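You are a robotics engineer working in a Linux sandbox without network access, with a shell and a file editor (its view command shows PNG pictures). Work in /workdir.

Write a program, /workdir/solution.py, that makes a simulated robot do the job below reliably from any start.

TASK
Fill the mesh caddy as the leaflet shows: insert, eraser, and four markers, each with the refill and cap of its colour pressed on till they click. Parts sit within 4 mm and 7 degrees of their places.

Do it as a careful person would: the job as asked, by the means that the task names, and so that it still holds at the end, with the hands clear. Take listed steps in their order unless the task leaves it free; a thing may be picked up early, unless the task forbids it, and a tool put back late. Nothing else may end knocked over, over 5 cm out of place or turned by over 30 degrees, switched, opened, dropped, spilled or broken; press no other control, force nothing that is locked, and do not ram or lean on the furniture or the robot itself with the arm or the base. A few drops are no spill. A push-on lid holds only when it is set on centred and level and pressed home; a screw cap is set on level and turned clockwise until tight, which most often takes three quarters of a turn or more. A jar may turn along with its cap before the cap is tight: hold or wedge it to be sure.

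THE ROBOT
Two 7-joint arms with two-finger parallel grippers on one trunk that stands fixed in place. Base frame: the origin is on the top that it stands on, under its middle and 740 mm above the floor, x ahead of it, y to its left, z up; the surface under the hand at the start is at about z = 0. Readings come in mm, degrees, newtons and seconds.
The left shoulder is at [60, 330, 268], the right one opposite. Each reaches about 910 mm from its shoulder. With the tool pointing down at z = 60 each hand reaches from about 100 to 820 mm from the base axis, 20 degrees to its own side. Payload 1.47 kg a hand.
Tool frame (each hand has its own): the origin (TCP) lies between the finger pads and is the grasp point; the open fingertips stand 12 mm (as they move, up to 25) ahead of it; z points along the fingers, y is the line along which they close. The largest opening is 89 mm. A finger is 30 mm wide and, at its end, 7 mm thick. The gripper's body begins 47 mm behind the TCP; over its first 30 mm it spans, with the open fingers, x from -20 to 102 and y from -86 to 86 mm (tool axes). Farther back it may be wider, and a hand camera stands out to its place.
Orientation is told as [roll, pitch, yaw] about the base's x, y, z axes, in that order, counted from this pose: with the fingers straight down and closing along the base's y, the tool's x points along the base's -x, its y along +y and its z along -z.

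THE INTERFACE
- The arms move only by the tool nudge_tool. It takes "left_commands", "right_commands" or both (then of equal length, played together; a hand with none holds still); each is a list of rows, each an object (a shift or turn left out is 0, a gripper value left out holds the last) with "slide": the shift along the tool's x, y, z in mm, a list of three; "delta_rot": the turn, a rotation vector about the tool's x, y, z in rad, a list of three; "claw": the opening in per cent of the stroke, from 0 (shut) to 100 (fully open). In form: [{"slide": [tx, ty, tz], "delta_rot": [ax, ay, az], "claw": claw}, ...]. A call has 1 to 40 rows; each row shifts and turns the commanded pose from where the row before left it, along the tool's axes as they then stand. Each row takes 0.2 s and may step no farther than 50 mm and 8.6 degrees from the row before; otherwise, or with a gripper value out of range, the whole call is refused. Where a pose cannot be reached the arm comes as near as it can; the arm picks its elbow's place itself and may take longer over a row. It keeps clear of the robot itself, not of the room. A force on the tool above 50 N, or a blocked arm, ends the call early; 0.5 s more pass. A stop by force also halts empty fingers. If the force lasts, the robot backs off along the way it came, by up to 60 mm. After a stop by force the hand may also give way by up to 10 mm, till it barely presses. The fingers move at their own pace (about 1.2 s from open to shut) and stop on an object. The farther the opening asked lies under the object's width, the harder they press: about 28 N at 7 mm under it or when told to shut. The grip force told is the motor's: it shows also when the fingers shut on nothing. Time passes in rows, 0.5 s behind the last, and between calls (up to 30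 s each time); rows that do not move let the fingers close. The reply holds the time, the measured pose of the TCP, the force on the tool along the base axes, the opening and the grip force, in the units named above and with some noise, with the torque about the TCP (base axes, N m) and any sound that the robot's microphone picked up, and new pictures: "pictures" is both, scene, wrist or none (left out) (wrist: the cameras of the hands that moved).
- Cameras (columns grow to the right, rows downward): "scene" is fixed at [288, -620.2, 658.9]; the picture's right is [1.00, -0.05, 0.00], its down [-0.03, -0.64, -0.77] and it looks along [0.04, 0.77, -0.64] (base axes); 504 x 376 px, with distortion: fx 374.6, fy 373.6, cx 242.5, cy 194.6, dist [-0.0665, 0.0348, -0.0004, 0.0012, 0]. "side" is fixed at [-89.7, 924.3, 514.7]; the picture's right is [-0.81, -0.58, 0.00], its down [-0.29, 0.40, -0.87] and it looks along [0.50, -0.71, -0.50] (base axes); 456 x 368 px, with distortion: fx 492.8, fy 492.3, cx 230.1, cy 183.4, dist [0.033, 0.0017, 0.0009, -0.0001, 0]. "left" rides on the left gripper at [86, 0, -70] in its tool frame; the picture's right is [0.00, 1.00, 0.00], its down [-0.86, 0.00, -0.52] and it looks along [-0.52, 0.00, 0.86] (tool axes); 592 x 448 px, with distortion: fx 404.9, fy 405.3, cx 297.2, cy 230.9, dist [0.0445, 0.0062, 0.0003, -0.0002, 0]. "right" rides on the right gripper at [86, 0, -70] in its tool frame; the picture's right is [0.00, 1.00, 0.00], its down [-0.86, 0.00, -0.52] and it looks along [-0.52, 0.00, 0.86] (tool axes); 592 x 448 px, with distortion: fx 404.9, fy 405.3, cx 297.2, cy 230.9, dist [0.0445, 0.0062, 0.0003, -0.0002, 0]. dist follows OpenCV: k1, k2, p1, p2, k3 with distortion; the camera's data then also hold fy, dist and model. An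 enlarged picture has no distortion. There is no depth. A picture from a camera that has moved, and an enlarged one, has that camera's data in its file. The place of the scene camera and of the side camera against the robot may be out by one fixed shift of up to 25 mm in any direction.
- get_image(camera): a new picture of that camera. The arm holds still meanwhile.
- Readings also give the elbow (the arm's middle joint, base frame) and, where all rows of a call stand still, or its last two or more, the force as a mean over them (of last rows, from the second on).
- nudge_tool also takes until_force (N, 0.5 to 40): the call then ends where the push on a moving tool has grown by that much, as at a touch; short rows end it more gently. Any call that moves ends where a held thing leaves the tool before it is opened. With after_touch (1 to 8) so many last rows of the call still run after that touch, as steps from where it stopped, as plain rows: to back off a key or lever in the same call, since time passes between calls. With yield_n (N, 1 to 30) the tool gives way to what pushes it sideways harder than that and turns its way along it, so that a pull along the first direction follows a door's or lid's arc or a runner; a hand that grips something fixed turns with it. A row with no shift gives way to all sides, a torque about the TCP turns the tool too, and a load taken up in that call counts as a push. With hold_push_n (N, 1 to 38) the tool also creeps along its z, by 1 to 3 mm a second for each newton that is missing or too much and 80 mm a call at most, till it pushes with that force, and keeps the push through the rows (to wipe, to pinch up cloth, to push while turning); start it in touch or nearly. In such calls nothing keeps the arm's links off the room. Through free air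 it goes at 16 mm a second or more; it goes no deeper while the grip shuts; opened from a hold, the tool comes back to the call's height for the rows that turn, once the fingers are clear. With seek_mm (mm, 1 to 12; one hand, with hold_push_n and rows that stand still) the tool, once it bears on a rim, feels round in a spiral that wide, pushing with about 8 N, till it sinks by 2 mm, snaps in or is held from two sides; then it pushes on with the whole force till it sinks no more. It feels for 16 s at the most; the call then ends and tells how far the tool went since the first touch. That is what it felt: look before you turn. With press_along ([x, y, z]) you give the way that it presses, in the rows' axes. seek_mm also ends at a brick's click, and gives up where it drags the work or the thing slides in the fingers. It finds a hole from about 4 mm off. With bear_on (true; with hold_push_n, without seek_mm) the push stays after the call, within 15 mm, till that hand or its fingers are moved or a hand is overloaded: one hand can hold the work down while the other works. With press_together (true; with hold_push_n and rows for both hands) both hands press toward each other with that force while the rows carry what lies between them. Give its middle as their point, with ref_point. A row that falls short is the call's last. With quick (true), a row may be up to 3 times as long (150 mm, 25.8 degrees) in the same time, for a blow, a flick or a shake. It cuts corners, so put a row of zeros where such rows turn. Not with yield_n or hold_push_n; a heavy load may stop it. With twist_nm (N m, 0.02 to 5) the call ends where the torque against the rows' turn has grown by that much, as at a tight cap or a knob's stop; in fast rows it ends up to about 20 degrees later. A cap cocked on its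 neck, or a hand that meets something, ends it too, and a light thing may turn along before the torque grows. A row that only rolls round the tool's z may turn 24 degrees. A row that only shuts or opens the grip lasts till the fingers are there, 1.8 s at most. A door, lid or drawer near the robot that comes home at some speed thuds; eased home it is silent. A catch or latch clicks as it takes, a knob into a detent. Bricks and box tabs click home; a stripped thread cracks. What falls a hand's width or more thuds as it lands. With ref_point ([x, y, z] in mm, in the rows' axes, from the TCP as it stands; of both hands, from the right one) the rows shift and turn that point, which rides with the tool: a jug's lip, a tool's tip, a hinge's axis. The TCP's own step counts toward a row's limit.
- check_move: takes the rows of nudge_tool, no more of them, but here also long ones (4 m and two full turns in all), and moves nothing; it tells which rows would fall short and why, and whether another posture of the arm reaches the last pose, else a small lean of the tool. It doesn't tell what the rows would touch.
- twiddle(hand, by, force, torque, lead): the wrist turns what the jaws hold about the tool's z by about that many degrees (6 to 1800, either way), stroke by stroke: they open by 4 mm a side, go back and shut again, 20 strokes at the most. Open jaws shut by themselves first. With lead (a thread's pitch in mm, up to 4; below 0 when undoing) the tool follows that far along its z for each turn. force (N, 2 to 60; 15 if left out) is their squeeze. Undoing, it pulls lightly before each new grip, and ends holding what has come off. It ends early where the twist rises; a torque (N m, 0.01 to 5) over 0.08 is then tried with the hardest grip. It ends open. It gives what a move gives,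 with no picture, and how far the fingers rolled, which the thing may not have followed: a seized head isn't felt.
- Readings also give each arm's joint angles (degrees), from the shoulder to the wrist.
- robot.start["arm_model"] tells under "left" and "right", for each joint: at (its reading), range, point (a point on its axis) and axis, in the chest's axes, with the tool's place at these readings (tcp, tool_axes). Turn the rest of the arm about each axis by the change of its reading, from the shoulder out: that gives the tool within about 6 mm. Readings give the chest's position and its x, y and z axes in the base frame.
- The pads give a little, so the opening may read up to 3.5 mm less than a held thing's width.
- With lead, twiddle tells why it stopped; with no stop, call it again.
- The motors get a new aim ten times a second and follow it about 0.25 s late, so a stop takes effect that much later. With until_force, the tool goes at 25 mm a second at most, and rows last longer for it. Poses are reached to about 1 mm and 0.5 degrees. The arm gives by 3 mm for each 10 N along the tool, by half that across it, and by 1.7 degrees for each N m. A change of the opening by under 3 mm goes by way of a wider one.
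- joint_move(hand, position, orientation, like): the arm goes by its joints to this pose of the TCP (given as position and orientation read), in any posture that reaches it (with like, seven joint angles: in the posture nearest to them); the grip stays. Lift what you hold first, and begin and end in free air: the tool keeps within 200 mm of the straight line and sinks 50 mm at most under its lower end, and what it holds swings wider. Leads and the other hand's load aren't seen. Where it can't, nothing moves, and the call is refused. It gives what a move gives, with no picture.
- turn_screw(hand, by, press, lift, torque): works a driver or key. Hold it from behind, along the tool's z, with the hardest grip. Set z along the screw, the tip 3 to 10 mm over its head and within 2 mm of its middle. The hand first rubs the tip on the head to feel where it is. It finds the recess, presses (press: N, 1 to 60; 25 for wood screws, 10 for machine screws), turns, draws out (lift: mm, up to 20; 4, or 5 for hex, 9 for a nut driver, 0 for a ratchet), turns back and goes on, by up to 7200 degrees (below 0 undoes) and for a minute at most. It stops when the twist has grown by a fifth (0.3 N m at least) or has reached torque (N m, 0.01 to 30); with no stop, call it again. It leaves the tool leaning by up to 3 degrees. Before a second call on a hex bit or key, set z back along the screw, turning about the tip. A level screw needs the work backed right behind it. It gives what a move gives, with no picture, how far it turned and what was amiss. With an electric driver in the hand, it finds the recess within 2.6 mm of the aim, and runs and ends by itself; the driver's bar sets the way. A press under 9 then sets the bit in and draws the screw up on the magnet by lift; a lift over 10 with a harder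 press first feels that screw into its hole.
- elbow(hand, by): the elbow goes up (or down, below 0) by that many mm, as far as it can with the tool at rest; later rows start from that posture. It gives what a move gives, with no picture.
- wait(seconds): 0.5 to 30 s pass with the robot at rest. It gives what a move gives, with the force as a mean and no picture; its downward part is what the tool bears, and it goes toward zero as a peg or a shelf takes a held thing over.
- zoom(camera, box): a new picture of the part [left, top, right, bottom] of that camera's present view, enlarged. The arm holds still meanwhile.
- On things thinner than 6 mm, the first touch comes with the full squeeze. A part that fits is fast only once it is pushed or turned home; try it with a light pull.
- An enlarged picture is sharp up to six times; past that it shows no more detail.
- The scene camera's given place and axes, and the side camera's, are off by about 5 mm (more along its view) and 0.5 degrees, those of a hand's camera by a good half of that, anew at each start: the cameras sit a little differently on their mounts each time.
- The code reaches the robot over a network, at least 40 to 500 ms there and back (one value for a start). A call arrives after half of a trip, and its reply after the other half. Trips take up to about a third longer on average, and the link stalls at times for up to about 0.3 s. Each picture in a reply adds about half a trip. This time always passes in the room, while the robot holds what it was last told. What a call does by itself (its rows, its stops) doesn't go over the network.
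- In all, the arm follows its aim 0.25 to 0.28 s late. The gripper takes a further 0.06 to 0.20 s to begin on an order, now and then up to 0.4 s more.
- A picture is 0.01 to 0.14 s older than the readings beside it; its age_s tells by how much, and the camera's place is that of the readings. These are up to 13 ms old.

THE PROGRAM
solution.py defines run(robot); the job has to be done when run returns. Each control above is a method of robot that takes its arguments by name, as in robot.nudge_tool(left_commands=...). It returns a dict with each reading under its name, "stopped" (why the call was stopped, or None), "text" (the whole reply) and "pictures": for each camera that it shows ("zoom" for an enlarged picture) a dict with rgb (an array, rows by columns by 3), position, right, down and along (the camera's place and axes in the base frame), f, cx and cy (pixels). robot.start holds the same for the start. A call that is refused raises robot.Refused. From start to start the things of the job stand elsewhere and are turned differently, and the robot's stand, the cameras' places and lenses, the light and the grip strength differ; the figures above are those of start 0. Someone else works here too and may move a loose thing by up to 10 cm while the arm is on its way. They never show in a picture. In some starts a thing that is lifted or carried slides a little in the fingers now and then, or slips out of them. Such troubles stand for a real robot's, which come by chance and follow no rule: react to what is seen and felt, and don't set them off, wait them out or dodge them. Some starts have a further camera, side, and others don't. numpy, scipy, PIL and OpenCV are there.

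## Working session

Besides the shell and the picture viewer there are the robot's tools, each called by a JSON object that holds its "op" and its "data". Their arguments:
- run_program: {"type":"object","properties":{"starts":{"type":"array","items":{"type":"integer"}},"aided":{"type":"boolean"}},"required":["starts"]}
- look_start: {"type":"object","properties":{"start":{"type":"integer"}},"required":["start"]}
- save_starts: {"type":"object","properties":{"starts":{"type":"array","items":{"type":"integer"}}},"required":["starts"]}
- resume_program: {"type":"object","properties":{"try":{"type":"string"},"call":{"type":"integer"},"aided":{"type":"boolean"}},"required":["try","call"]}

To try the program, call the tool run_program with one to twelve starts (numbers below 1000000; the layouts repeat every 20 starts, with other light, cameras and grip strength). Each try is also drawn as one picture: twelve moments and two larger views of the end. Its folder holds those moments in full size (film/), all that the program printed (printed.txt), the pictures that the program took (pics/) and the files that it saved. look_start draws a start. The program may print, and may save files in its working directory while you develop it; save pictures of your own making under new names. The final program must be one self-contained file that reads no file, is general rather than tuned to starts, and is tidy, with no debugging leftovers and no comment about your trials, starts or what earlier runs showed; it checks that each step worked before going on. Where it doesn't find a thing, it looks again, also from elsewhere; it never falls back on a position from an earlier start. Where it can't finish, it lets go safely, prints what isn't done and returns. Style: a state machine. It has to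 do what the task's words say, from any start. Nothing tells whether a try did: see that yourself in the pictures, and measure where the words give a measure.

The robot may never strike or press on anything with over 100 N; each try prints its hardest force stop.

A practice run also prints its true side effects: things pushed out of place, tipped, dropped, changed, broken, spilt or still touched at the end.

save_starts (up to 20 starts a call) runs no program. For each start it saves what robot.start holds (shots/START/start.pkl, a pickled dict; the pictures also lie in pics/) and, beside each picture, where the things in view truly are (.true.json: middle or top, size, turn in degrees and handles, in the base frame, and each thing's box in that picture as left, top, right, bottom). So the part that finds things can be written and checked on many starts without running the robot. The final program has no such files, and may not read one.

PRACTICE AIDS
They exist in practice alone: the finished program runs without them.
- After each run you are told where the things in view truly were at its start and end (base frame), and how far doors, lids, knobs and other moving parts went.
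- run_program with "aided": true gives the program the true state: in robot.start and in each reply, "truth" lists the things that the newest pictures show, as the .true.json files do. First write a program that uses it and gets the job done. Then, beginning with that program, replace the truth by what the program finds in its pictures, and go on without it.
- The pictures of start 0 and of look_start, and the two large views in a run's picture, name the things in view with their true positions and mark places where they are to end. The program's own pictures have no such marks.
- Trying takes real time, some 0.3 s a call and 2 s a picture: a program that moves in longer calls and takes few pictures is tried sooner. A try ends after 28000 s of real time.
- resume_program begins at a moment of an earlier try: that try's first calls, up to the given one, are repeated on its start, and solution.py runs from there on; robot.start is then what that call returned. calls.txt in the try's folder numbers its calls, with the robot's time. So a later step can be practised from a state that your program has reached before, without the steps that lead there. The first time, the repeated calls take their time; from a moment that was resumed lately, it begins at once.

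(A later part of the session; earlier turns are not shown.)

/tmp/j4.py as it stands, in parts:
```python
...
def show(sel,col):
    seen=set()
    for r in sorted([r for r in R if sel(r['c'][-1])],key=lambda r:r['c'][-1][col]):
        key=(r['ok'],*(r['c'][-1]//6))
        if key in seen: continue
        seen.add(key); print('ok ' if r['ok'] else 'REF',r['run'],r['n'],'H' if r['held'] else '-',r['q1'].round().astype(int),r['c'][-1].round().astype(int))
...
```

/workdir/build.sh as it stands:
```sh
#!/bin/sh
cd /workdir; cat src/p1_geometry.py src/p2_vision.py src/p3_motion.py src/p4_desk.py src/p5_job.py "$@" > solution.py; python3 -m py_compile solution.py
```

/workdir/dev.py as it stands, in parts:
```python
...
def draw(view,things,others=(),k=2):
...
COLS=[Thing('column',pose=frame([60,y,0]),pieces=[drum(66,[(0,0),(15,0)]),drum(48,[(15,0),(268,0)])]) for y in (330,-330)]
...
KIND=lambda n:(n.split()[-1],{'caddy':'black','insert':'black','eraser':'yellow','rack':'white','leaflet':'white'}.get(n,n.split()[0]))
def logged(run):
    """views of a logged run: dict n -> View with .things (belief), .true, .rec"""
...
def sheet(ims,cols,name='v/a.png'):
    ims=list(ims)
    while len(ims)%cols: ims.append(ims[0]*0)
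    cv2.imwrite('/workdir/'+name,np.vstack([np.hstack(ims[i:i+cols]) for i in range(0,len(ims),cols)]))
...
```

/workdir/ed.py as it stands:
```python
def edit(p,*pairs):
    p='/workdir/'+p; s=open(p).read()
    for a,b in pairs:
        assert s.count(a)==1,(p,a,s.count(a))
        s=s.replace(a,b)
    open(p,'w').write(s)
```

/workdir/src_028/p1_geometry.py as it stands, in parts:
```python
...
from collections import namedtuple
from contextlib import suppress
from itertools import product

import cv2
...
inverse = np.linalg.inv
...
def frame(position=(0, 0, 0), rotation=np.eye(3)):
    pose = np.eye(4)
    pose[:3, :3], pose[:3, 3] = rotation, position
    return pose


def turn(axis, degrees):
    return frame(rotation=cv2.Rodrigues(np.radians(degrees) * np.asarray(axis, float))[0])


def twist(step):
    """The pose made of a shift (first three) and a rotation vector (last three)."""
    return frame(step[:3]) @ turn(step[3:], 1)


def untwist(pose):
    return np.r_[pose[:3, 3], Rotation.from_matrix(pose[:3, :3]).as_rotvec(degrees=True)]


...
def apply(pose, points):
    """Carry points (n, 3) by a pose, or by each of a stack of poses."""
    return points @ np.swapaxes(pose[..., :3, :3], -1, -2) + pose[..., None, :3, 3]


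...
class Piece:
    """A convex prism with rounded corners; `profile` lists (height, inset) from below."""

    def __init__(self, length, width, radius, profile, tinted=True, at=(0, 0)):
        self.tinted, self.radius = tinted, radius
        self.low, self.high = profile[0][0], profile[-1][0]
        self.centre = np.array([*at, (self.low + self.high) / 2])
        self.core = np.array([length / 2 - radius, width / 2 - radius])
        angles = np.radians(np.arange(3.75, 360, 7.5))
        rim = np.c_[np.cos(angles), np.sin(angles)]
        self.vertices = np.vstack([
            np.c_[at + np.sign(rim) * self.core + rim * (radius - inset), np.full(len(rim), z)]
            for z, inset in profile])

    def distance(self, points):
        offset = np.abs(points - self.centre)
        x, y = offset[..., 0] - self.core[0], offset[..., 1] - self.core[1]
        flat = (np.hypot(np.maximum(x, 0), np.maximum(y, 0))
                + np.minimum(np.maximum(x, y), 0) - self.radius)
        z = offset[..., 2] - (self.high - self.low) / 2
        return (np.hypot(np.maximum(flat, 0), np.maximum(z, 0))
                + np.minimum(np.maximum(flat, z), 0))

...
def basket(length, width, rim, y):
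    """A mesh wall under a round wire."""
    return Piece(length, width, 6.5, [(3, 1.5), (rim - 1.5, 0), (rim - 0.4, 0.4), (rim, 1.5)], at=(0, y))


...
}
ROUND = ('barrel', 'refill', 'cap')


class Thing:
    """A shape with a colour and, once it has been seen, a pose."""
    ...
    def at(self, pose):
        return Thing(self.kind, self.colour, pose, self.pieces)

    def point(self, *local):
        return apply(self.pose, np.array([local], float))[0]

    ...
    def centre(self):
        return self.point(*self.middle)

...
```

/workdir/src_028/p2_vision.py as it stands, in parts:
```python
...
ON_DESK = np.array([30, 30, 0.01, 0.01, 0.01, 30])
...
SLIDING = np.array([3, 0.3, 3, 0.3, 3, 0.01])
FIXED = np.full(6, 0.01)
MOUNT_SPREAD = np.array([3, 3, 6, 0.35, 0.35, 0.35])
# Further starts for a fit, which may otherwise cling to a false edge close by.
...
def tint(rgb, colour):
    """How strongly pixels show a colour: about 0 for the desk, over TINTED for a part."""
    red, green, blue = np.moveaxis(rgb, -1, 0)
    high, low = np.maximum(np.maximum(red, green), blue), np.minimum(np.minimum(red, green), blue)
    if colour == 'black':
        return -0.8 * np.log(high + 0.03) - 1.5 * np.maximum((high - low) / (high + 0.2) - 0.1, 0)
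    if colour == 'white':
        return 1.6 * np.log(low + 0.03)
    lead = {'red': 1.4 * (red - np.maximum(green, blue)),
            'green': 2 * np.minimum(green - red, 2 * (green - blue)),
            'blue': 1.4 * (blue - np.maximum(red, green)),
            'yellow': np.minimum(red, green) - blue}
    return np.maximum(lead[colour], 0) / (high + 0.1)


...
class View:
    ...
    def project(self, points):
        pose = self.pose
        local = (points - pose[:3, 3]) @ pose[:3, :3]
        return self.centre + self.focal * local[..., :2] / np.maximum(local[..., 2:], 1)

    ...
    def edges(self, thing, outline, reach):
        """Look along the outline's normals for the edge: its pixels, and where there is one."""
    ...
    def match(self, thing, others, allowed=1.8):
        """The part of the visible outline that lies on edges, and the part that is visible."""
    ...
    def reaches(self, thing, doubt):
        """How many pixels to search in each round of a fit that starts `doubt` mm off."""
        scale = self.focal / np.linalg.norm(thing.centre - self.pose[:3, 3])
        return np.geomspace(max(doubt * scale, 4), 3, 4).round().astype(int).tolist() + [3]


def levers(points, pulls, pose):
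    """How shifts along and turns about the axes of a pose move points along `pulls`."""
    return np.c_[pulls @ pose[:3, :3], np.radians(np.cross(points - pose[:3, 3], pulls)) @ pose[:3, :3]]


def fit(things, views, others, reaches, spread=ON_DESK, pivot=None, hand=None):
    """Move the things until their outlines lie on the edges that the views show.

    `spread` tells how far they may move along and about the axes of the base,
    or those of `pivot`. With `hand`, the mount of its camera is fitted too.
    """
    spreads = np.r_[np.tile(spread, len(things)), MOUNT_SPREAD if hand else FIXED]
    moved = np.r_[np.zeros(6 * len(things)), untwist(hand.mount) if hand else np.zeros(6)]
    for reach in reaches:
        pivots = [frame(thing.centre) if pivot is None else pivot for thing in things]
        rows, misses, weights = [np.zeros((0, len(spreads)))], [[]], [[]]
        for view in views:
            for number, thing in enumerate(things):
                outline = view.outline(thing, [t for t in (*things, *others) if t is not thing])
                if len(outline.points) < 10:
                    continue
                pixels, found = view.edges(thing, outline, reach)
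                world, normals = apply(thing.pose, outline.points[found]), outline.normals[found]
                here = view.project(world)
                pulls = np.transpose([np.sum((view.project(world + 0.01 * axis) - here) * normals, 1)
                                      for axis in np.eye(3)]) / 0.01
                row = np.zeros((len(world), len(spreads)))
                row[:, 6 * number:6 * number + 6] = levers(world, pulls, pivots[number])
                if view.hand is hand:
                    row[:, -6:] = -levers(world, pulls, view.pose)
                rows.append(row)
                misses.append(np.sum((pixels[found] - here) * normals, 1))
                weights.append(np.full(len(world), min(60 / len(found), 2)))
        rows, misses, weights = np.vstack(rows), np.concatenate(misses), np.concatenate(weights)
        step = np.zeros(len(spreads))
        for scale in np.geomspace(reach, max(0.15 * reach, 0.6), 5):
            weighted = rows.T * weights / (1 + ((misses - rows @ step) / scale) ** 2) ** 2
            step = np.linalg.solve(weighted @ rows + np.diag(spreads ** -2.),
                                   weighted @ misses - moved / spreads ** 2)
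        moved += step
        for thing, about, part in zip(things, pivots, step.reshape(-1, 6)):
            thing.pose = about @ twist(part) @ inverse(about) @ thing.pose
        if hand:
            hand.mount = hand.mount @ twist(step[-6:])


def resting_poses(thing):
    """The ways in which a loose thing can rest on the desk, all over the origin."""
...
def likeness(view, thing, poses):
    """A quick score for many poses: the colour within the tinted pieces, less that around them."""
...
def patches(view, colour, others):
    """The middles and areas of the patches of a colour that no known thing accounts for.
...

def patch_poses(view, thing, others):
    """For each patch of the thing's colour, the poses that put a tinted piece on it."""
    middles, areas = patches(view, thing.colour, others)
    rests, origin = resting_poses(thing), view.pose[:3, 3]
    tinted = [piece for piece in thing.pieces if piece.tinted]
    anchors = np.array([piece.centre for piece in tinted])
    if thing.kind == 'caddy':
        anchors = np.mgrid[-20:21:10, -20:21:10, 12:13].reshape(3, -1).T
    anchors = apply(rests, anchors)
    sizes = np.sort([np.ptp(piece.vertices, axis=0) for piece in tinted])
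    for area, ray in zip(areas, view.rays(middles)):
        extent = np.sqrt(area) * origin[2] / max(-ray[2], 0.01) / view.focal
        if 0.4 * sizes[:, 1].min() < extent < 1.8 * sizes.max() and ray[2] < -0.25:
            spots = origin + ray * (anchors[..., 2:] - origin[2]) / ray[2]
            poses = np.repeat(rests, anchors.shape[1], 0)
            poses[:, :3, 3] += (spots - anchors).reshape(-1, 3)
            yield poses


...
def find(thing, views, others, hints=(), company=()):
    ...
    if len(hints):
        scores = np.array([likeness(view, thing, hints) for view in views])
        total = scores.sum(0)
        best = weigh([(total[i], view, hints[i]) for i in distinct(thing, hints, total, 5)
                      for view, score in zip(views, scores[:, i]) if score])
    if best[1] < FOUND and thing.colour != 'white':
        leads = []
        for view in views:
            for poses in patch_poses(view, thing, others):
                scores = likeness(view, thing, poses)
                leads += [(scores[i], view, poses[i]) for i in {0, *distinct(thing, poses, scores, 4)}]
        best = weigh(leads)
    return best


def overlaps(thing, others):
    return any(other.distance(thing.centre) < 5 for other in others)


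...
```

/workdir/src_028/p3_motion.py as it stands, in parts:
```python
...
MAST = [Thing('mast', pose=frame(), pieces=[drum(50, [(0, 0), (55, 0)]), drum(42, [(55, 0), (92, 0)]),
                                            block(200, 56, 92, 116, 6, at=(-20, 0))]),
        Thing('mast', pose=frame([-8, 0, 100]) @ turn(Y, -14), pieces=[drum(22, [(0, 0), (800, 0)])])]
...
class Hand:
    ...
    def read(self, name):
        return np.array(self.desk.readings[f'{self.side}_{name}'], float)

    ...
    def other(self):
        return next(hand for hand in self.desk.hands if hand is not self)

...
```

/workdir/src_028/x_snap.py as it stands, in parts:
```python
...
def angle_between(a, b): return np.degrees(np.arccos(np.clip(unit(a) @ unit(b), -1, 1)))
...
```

View /workdir/v/a.png

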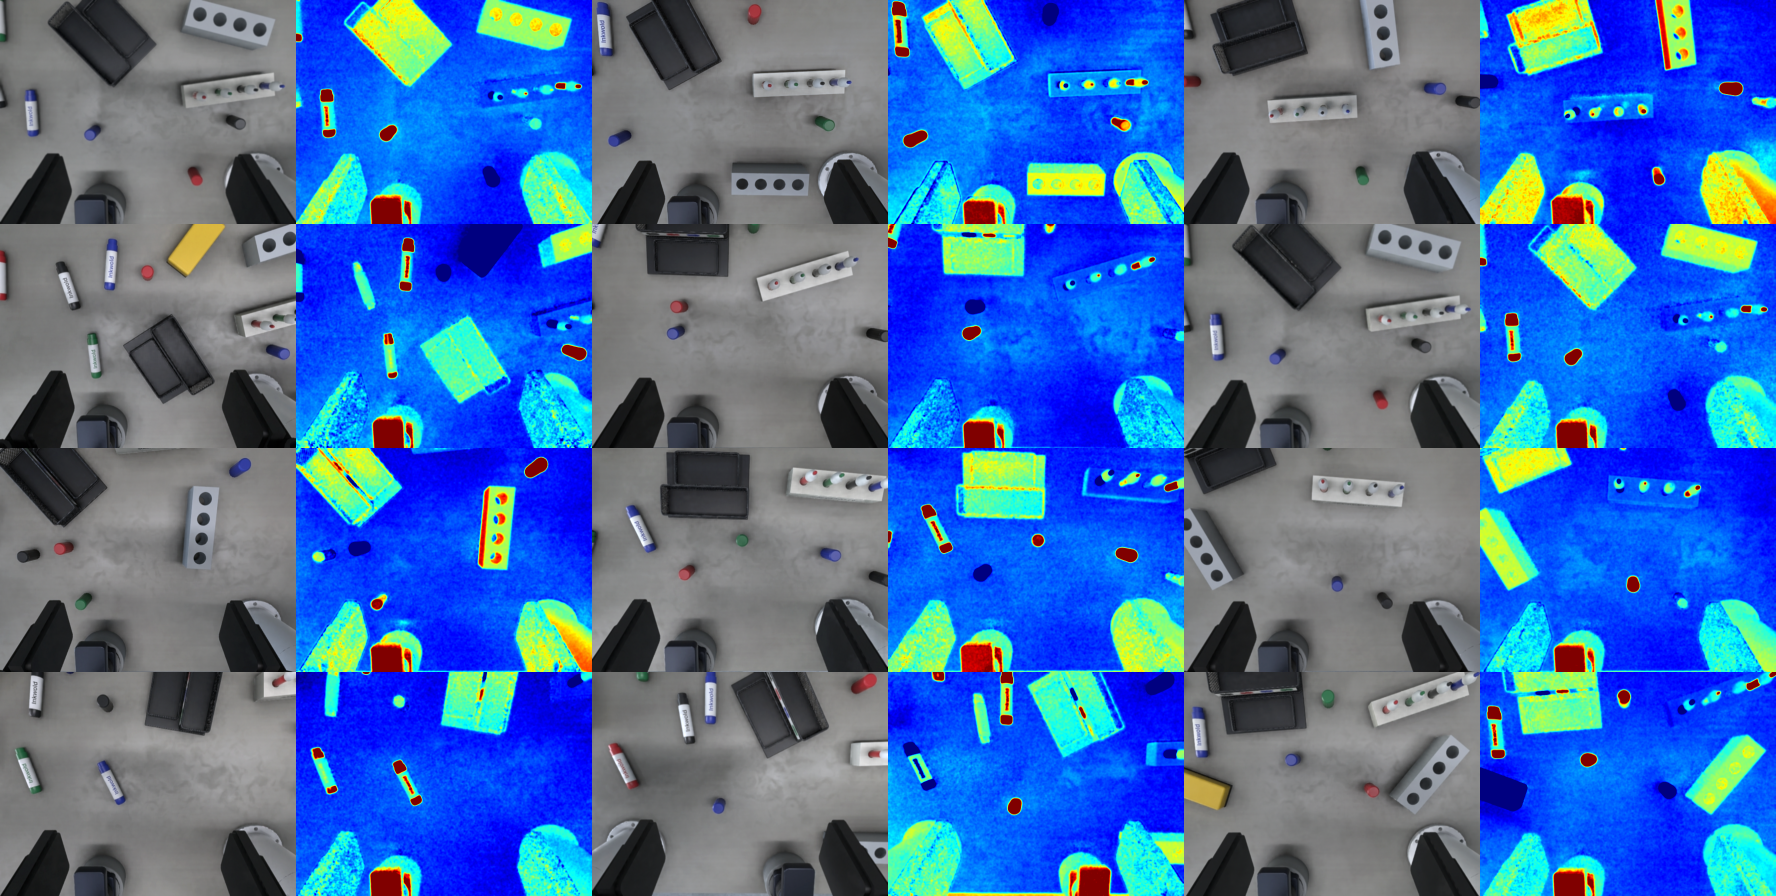

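```bash
cd /workdir && cat ed.py && python3 - <<'E'
from ed import edit
edit('src/p1_geometry.py',
("from contextlib import suppress\n","from contextlib import suppress\nfrom copy import copy\n"),
('''    """A convex prism with rounded corners; `profile` lists (height, inset) from below."""

    def __init__(self, length, width, radius, profile, tinted=True, at=(0, 0)):
        self.tinted, self.radius = tinted, radius
''','''    """A convex prism with rounded corners; `profile` lists (height, inset) from below.

    With `wall` it is a tube of that thickness, though it still hides what is in it.
    """

    def __init__(self, length, width, radius, profile, tinted=True, at=(0, 0), wall=np.inf):
        self.tinted, self.radius, self.wall = tinted, radius, wall
'''),
('''                + np.minimum(np.maximum(x, y), 0) - self.radius)
''','''                + np.minimum(np.maximum(x, y), 0) - self.radius)
        flat = np.maximum(flat, -flat - self.wall)
'''),
('''    return Piece(length, width, 6.5, [(3, 1.5), (rim - 1.5, 0), (rim - 0.4, 0.4), (rim, 1.5)], at=(0, y))
''','''    profile = [(3, 1.5), (rim - 1.5, 0), (rim - 0.4, 0.4), (rim, 1.5)]
    return Piece(length, width, 6.5, profile, at=(0, y), wall=3)
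'''),
('''ROUND = ('barrel', 'refill', 'cap')
''','''ROUND = ('barrel', 'refill', 'cap')
# The colour of the pieces that are not tinted.
SECOND_COLOUR = {'insert': 'slate', 'barrel': 'white', 'refill': 'white', 'eraser': 'black'}
'''),
('''    def point(self, *local):
''','''    def looks(self):
        """The thing as it is seen by each of its colours."""
        if self.kind not in SECOND_COLOUR:
            return [self]
        pieces = [copy(piece) for piece in self.pieces]
        for piece in pieces:
            piece.tinted = not piece.tinted
        return [self, Thing(self.kind, SECOND_COLOUR[self.kind], self.pose, pieces)]

    def point(self, *local):
'''))
edit('src/p2_vision.py',
('''        return 1.6 * np.log(low + 0.03)
''','''        return 1.6 * np.log(low + 0.03)
    if colour == 'slate':
        return 5 * (blue - red) * (low > 0.75 * high)
'''),
("FIXED = np.full(6, 0.01)\n","FIXED, FREE = np.full(6, 0.01), np.full(6, 10.)\n"),
('''def fit(things, views, others, reaches, spread=ON_DESK, pivot=None, hand=None):
    """Move the things until their outlines lie on the edges that the views show.

    `spread` tells how far they may move along and about the axes of the base,
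    or those of `pivot`. With `hand`, the mount of its camera is fitted too.
    """
    spreads = np.r_[np.tile(spread, len(things)), MOUNT_SPREAD if hand else FIXED]
    moved = np.r_[np.zeros(6 * len(things)), untwist(hand.mount) if hand else np.zeros(6)]
    for reach in reaches:
        pivots = [frame(thing.centre) if pivot is None else pivot for thing in things]
        rows, misses, weights = [np.zeros((0, len(spreads)))], [[]], [[]]
        for view in views:
            for number, thing in enumerate(things):
                outline = view.outline(thing, [t for t in (*things, *others) if t is not thing])
                if len(outline.points) < 10:
                    continue
                pixels, found = view.edges(thing, outline, reach)
                world, normals = apply(thing.pose, outline.points[found]), outline.normals[found]
                here = view.project(world)
                pulls = np.transpose([np.sum((view.project(world + 0.01 * axis) - here) * normals, 1)
                                      for axis in np.eye(3)]) / 0.01
                row = np.zeros((len(world), len(spreads)))
                row[:, 6 * number:6 * number + 6] = levers(world, pulls, pivots[number])
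                if view.hand is hand:
                    row[:, -6:] = -levers(world, pulls, view.pose)
                rows.append(row)
                misses.append(np.sum((pixels[found] - here) * normals, 1))
                weights.append(np.full(len(world), min(60 / len(found), 2)))
''','''def fit(looks, views, others, reaches, spread=ON_DESK, pivot=None, hand=None):
    """Move a thing until the outlines of its looks lie on the edges that the views show.

    `spread` tells how far it may move along and about the axes of the base,
    or those of `pivot`. With `hand`, the mount of its camera is fitted too.
    """
    spreads = np.r_[spread, MOUNT_SPREAD if hand else FIXED]
    moved = np.r_[np.zeros(6), untwist(hand.mount) if hand else np.zeros(6)]
    for reach in reaches:
        about = frame(looks[0].centre) if pivot is None else pivot
        rows, misses, weights = [np.zeros((0, len(spreads)))], [[]], [[]]
        for view, look in product(views, looks):
            outline = view.outline(look, others)
            if len(outline.points) < 10:
                continue
            pixels, found = view.edges(look, outline, reach)
            world, normals = apply(look.pose, outline.points[found]), outline.normals[found]
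            here = view.project(world)
            pulls = np.transpose([np.sum((view.project(world + 0.01 * axis) - here) * normals, 1)
                                  for axis in np.eye(3)]) / 0.01
            rows.append(np.c_[levers(world, pulls, about), -levers(world, pulls, view.pose) * (view.hand is hand)])
            misses.append(np.sum((pixels[found] - here) * normals, 1))
            weights.append(np.full(len(world), min(60 / len(found), 2)))
'''),
('''        for thing, about, part in zip(things, pivots, step.reshape(-1, 6)):
            thing.pose = about @ twist(part) @ inverse(about) @ thing.pose
        if hand:
            hand.mount = hand.mount @ twist(step[-6:])
''','''        for look in looks:
            look.pose = about @ twist(step[:6]) @ inverse(about) @ look.pose
        if hand:
            hand.mount = hand.mount @ twist(step[6:])
'''),
('''def patch_poses(view, thing, others):
    """For each patch of the thing's colour, the poses that put a tinted piece on it."""
    middles, areas = patches(view, thing.colour, others)
    rests, origin = resting_poses(thing), view.pose[:3, 3]
''','''def patch_poses(view, thing, others, rests):
    """For each patch of the thing's colour, the poses `rests` shifted to put a tinted piece on it."""
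    middles, areas = patches(view, thing.colour, others)
    origin = view.pose[:3, 3]
'''),
("for poses in patch_poses(view, thing, others):","for poses in patch_poses(view, thing, others, resting_poses(thing)):"),
('''def overlaps(thing, others):
''','''def tumbled_poses(thing):
    """Poses of every slant over the origin, on the desk and above it."""
    if thing.kind in ROUND:
        angles = product(range(0, 360, 12), range(0, 181, 15), [0])
    else:
        angles = product(range(0, 180, 10), (-30, -15, 0, 15, 30, 90), range(0, 180, 18))
    poses = np.array([turn(Z, yaw) @ turn(Y, pitch) @ turn(X, roll) for yaw, pitch, roll in angles])
    poses[:, 2, 3] = -apply(poses, thing.vertices)[..., 2].min(1)
    return np.vstack([poses, frame(25 * Z) @ poses])


def shaken(thing, poses, spread, random):
    """The poses, each shifted and turned about the thing's middle at random."""
    moves = np.tile(np.eye(4), (len(poses), 1, 1))
    moves[:, :3, 3], spins = random.normal(0, spread, (2, len(poses), 3))
    moves[:, :3, :3] = Rotation.from_rotvec(spins, degrees=True).as_matrix()
    return poses @ frame(thing.middle) @ moves @ frame(-thing.middle)


def agreement(looks, views, others):
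    """How well the views bear out the looks of a thing, from 0 to 1."""
    supports, shares = np.transpose([view.match(look, others) for view, look in product(views, looks)])
    return supports @ shares / max(shares.sum(), 0.6 * len(looks))


def find_fallen(thing, views, others):
    """Like find, for a part that may lie in any way, also on top of other things."""
    looks, random = thing.looks(), np.random.default_rng(0)
    plain = min(looks, key=lambda look: look.colour == 'black')
    alike = [other for other in others
             if other.kind not in HANDLED or plain.colour in [look.colour for look in other.looks()]]
    tumbled, leads = tumbled_poses(thing), []

    def score(poses):
        return sum(likeness(view, look, poses) for view, look in product(views, looks))

    for view in views:
        for poses in patch_poses(view, plain, alike, tumbled):
            poses = poses[np.argsort(-likeness(view, plain, poses))[:200]]
            leads.append((score(poses).max(), poses))
    best = (None, 0)
    for _, poses in sorted(leads, key=lambda lead: -lead[0])[:6]:
        for spread in (8, 6, 4, 2):
            poses = poses[np.argsort(-score(poses))[:40]]
            poses = np.vstack([poses, shaken(thing, np.repeat(poses, 25, 0), spread, random)])
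        pose = poses[score(poses).argmax()]
        for roll in range(0, 360, 180 if thing.kind in ROUND else 90):
            trial = thing.at(pose @ frame(thing.middle) @ turn(X, roll) @ frame(-thing.middle)).looks()
            fit(trial, views, others, views[0].reaches(trial[0], 8), FREE)
            quality = agreement(trial, views, others)
            if quality > best[1] and apply(trial[0].pose, thing.vertices)[:, 2].min() > -5:
                best = (trial[0].pose, quality)
    return best


def overlaps(thing, others):
'''))
s=open('src/p2_vision.py').read().replace("other.kind not in HANDLED","other.kind in ('leaflet', 'mast', 'column')"); open('src/p2_vision.py','w').write(s)
E
cat > t21.py <<'E'
"""find_fallen on the last survey of the failed 027 runs"""
exec(open('/workdir/dev.py').read())
CASES={100:'green refill',101:'insert',105:'insert',107:'insert',112:'blue cap',117:'eraser',119:'red barrel'}
def drawn(v,th,others,px=256):
    c=v.project(th.centre[None])[0]; r=max(np.ptp(v.project(apply(th.pose,th.vertices)),axis=0).max()/2+12,40); k=px/(2*r)
    return cv2.getRectSubPix(draw(v,th.looks()[:1],others,k=k) if th.kind!='insert' else draw(v,th.looks()[1:],others,k=k),(px,px),tuple(map(float,(c+.5)*k)))
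ims=[]
for s,name in CASES.items():
    if len(sys.argv)>1 and str(s) not in sys.argv: continue
    V=logged(f'027_start{s}'); L=open(f'runs/027_start{s}/log.txt').read().splitlines()
    i=max(i for i,l in enumerate(L) if ' survey' in l and l[0]=='#'); c0=int(L[i].split()[0][1:]); c1=[int(l.split()[0][1:]) for l in L[i+1:] if l[0]=='#'][0]
    views=[v for v in V.values() if c0<v.rec['call']<=c1 and v.hand.calibrated]
    T={}
    for v in views: T.update(v.rec['truth'])
    th=Thing(*KIND(name)); others=[t for n,t in views[-1].things.items() if n!=name and (n!='caddy' or th.colour=='black')]+MAST+COLS
    t0=time.time(); pose,q=find_fallen(th,views,others)
    if pose is None: print(s,name,len(views),'none'); continue
    th.pose=pose
    print(s,name,len(views),f'q={q:.2f} {time.time()-t0:.0f}s err',(th.centre-T[name]['centre']).round(1),'tilt',round(angle_between(th.axis,Z)),T[name]['tilt'],'caddy' in views[-1].things,flush=True)
    vs=sorted(views,key=lambda v:-v.outline(th.looks()[th.kind=='insert'],others).share); ims+=[drawn(v,th,others) for v in vs[:2]]
sheet(ims,6)
E
OMP_NUM_THREADS=1 python3 t21.py
```

```text
def edit(p,*pairs):
    p='/workdir/'+p; s=open(p).read()
    for a,b in pairs:
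        assert s.count(a)==1,(p,a,s.count(a))
        s=s.replace(a,b)
    open(p,'w').write(s)
100 green refill 16 q=0.73 9s err [-0.  -0.5  0.7] tilt 38 38 True
101 insert 3 q=0.98 3s err [-0.  -0.4 -0.1] tilt 1 0 True
105 insert 8 q=0.52 10s err [ 3.8 -0.4 12. ] tilt 169 90 True
107 insert 8 q=0.84 8s err [-0.1 -0.3  0. ] tilt 84 85 True
112 blue cap 16 q=0.98 3s err [-1.1  0.   0.1] tilt 64 65 True
117 eraser 16 q=0.77 10s err [-0.4  0.8 -0.3] tilt 89 90 True
119 red barrel 10 q=0.92 3s err [-0.5  0.5 -0.2] tilt 66 66 True
```

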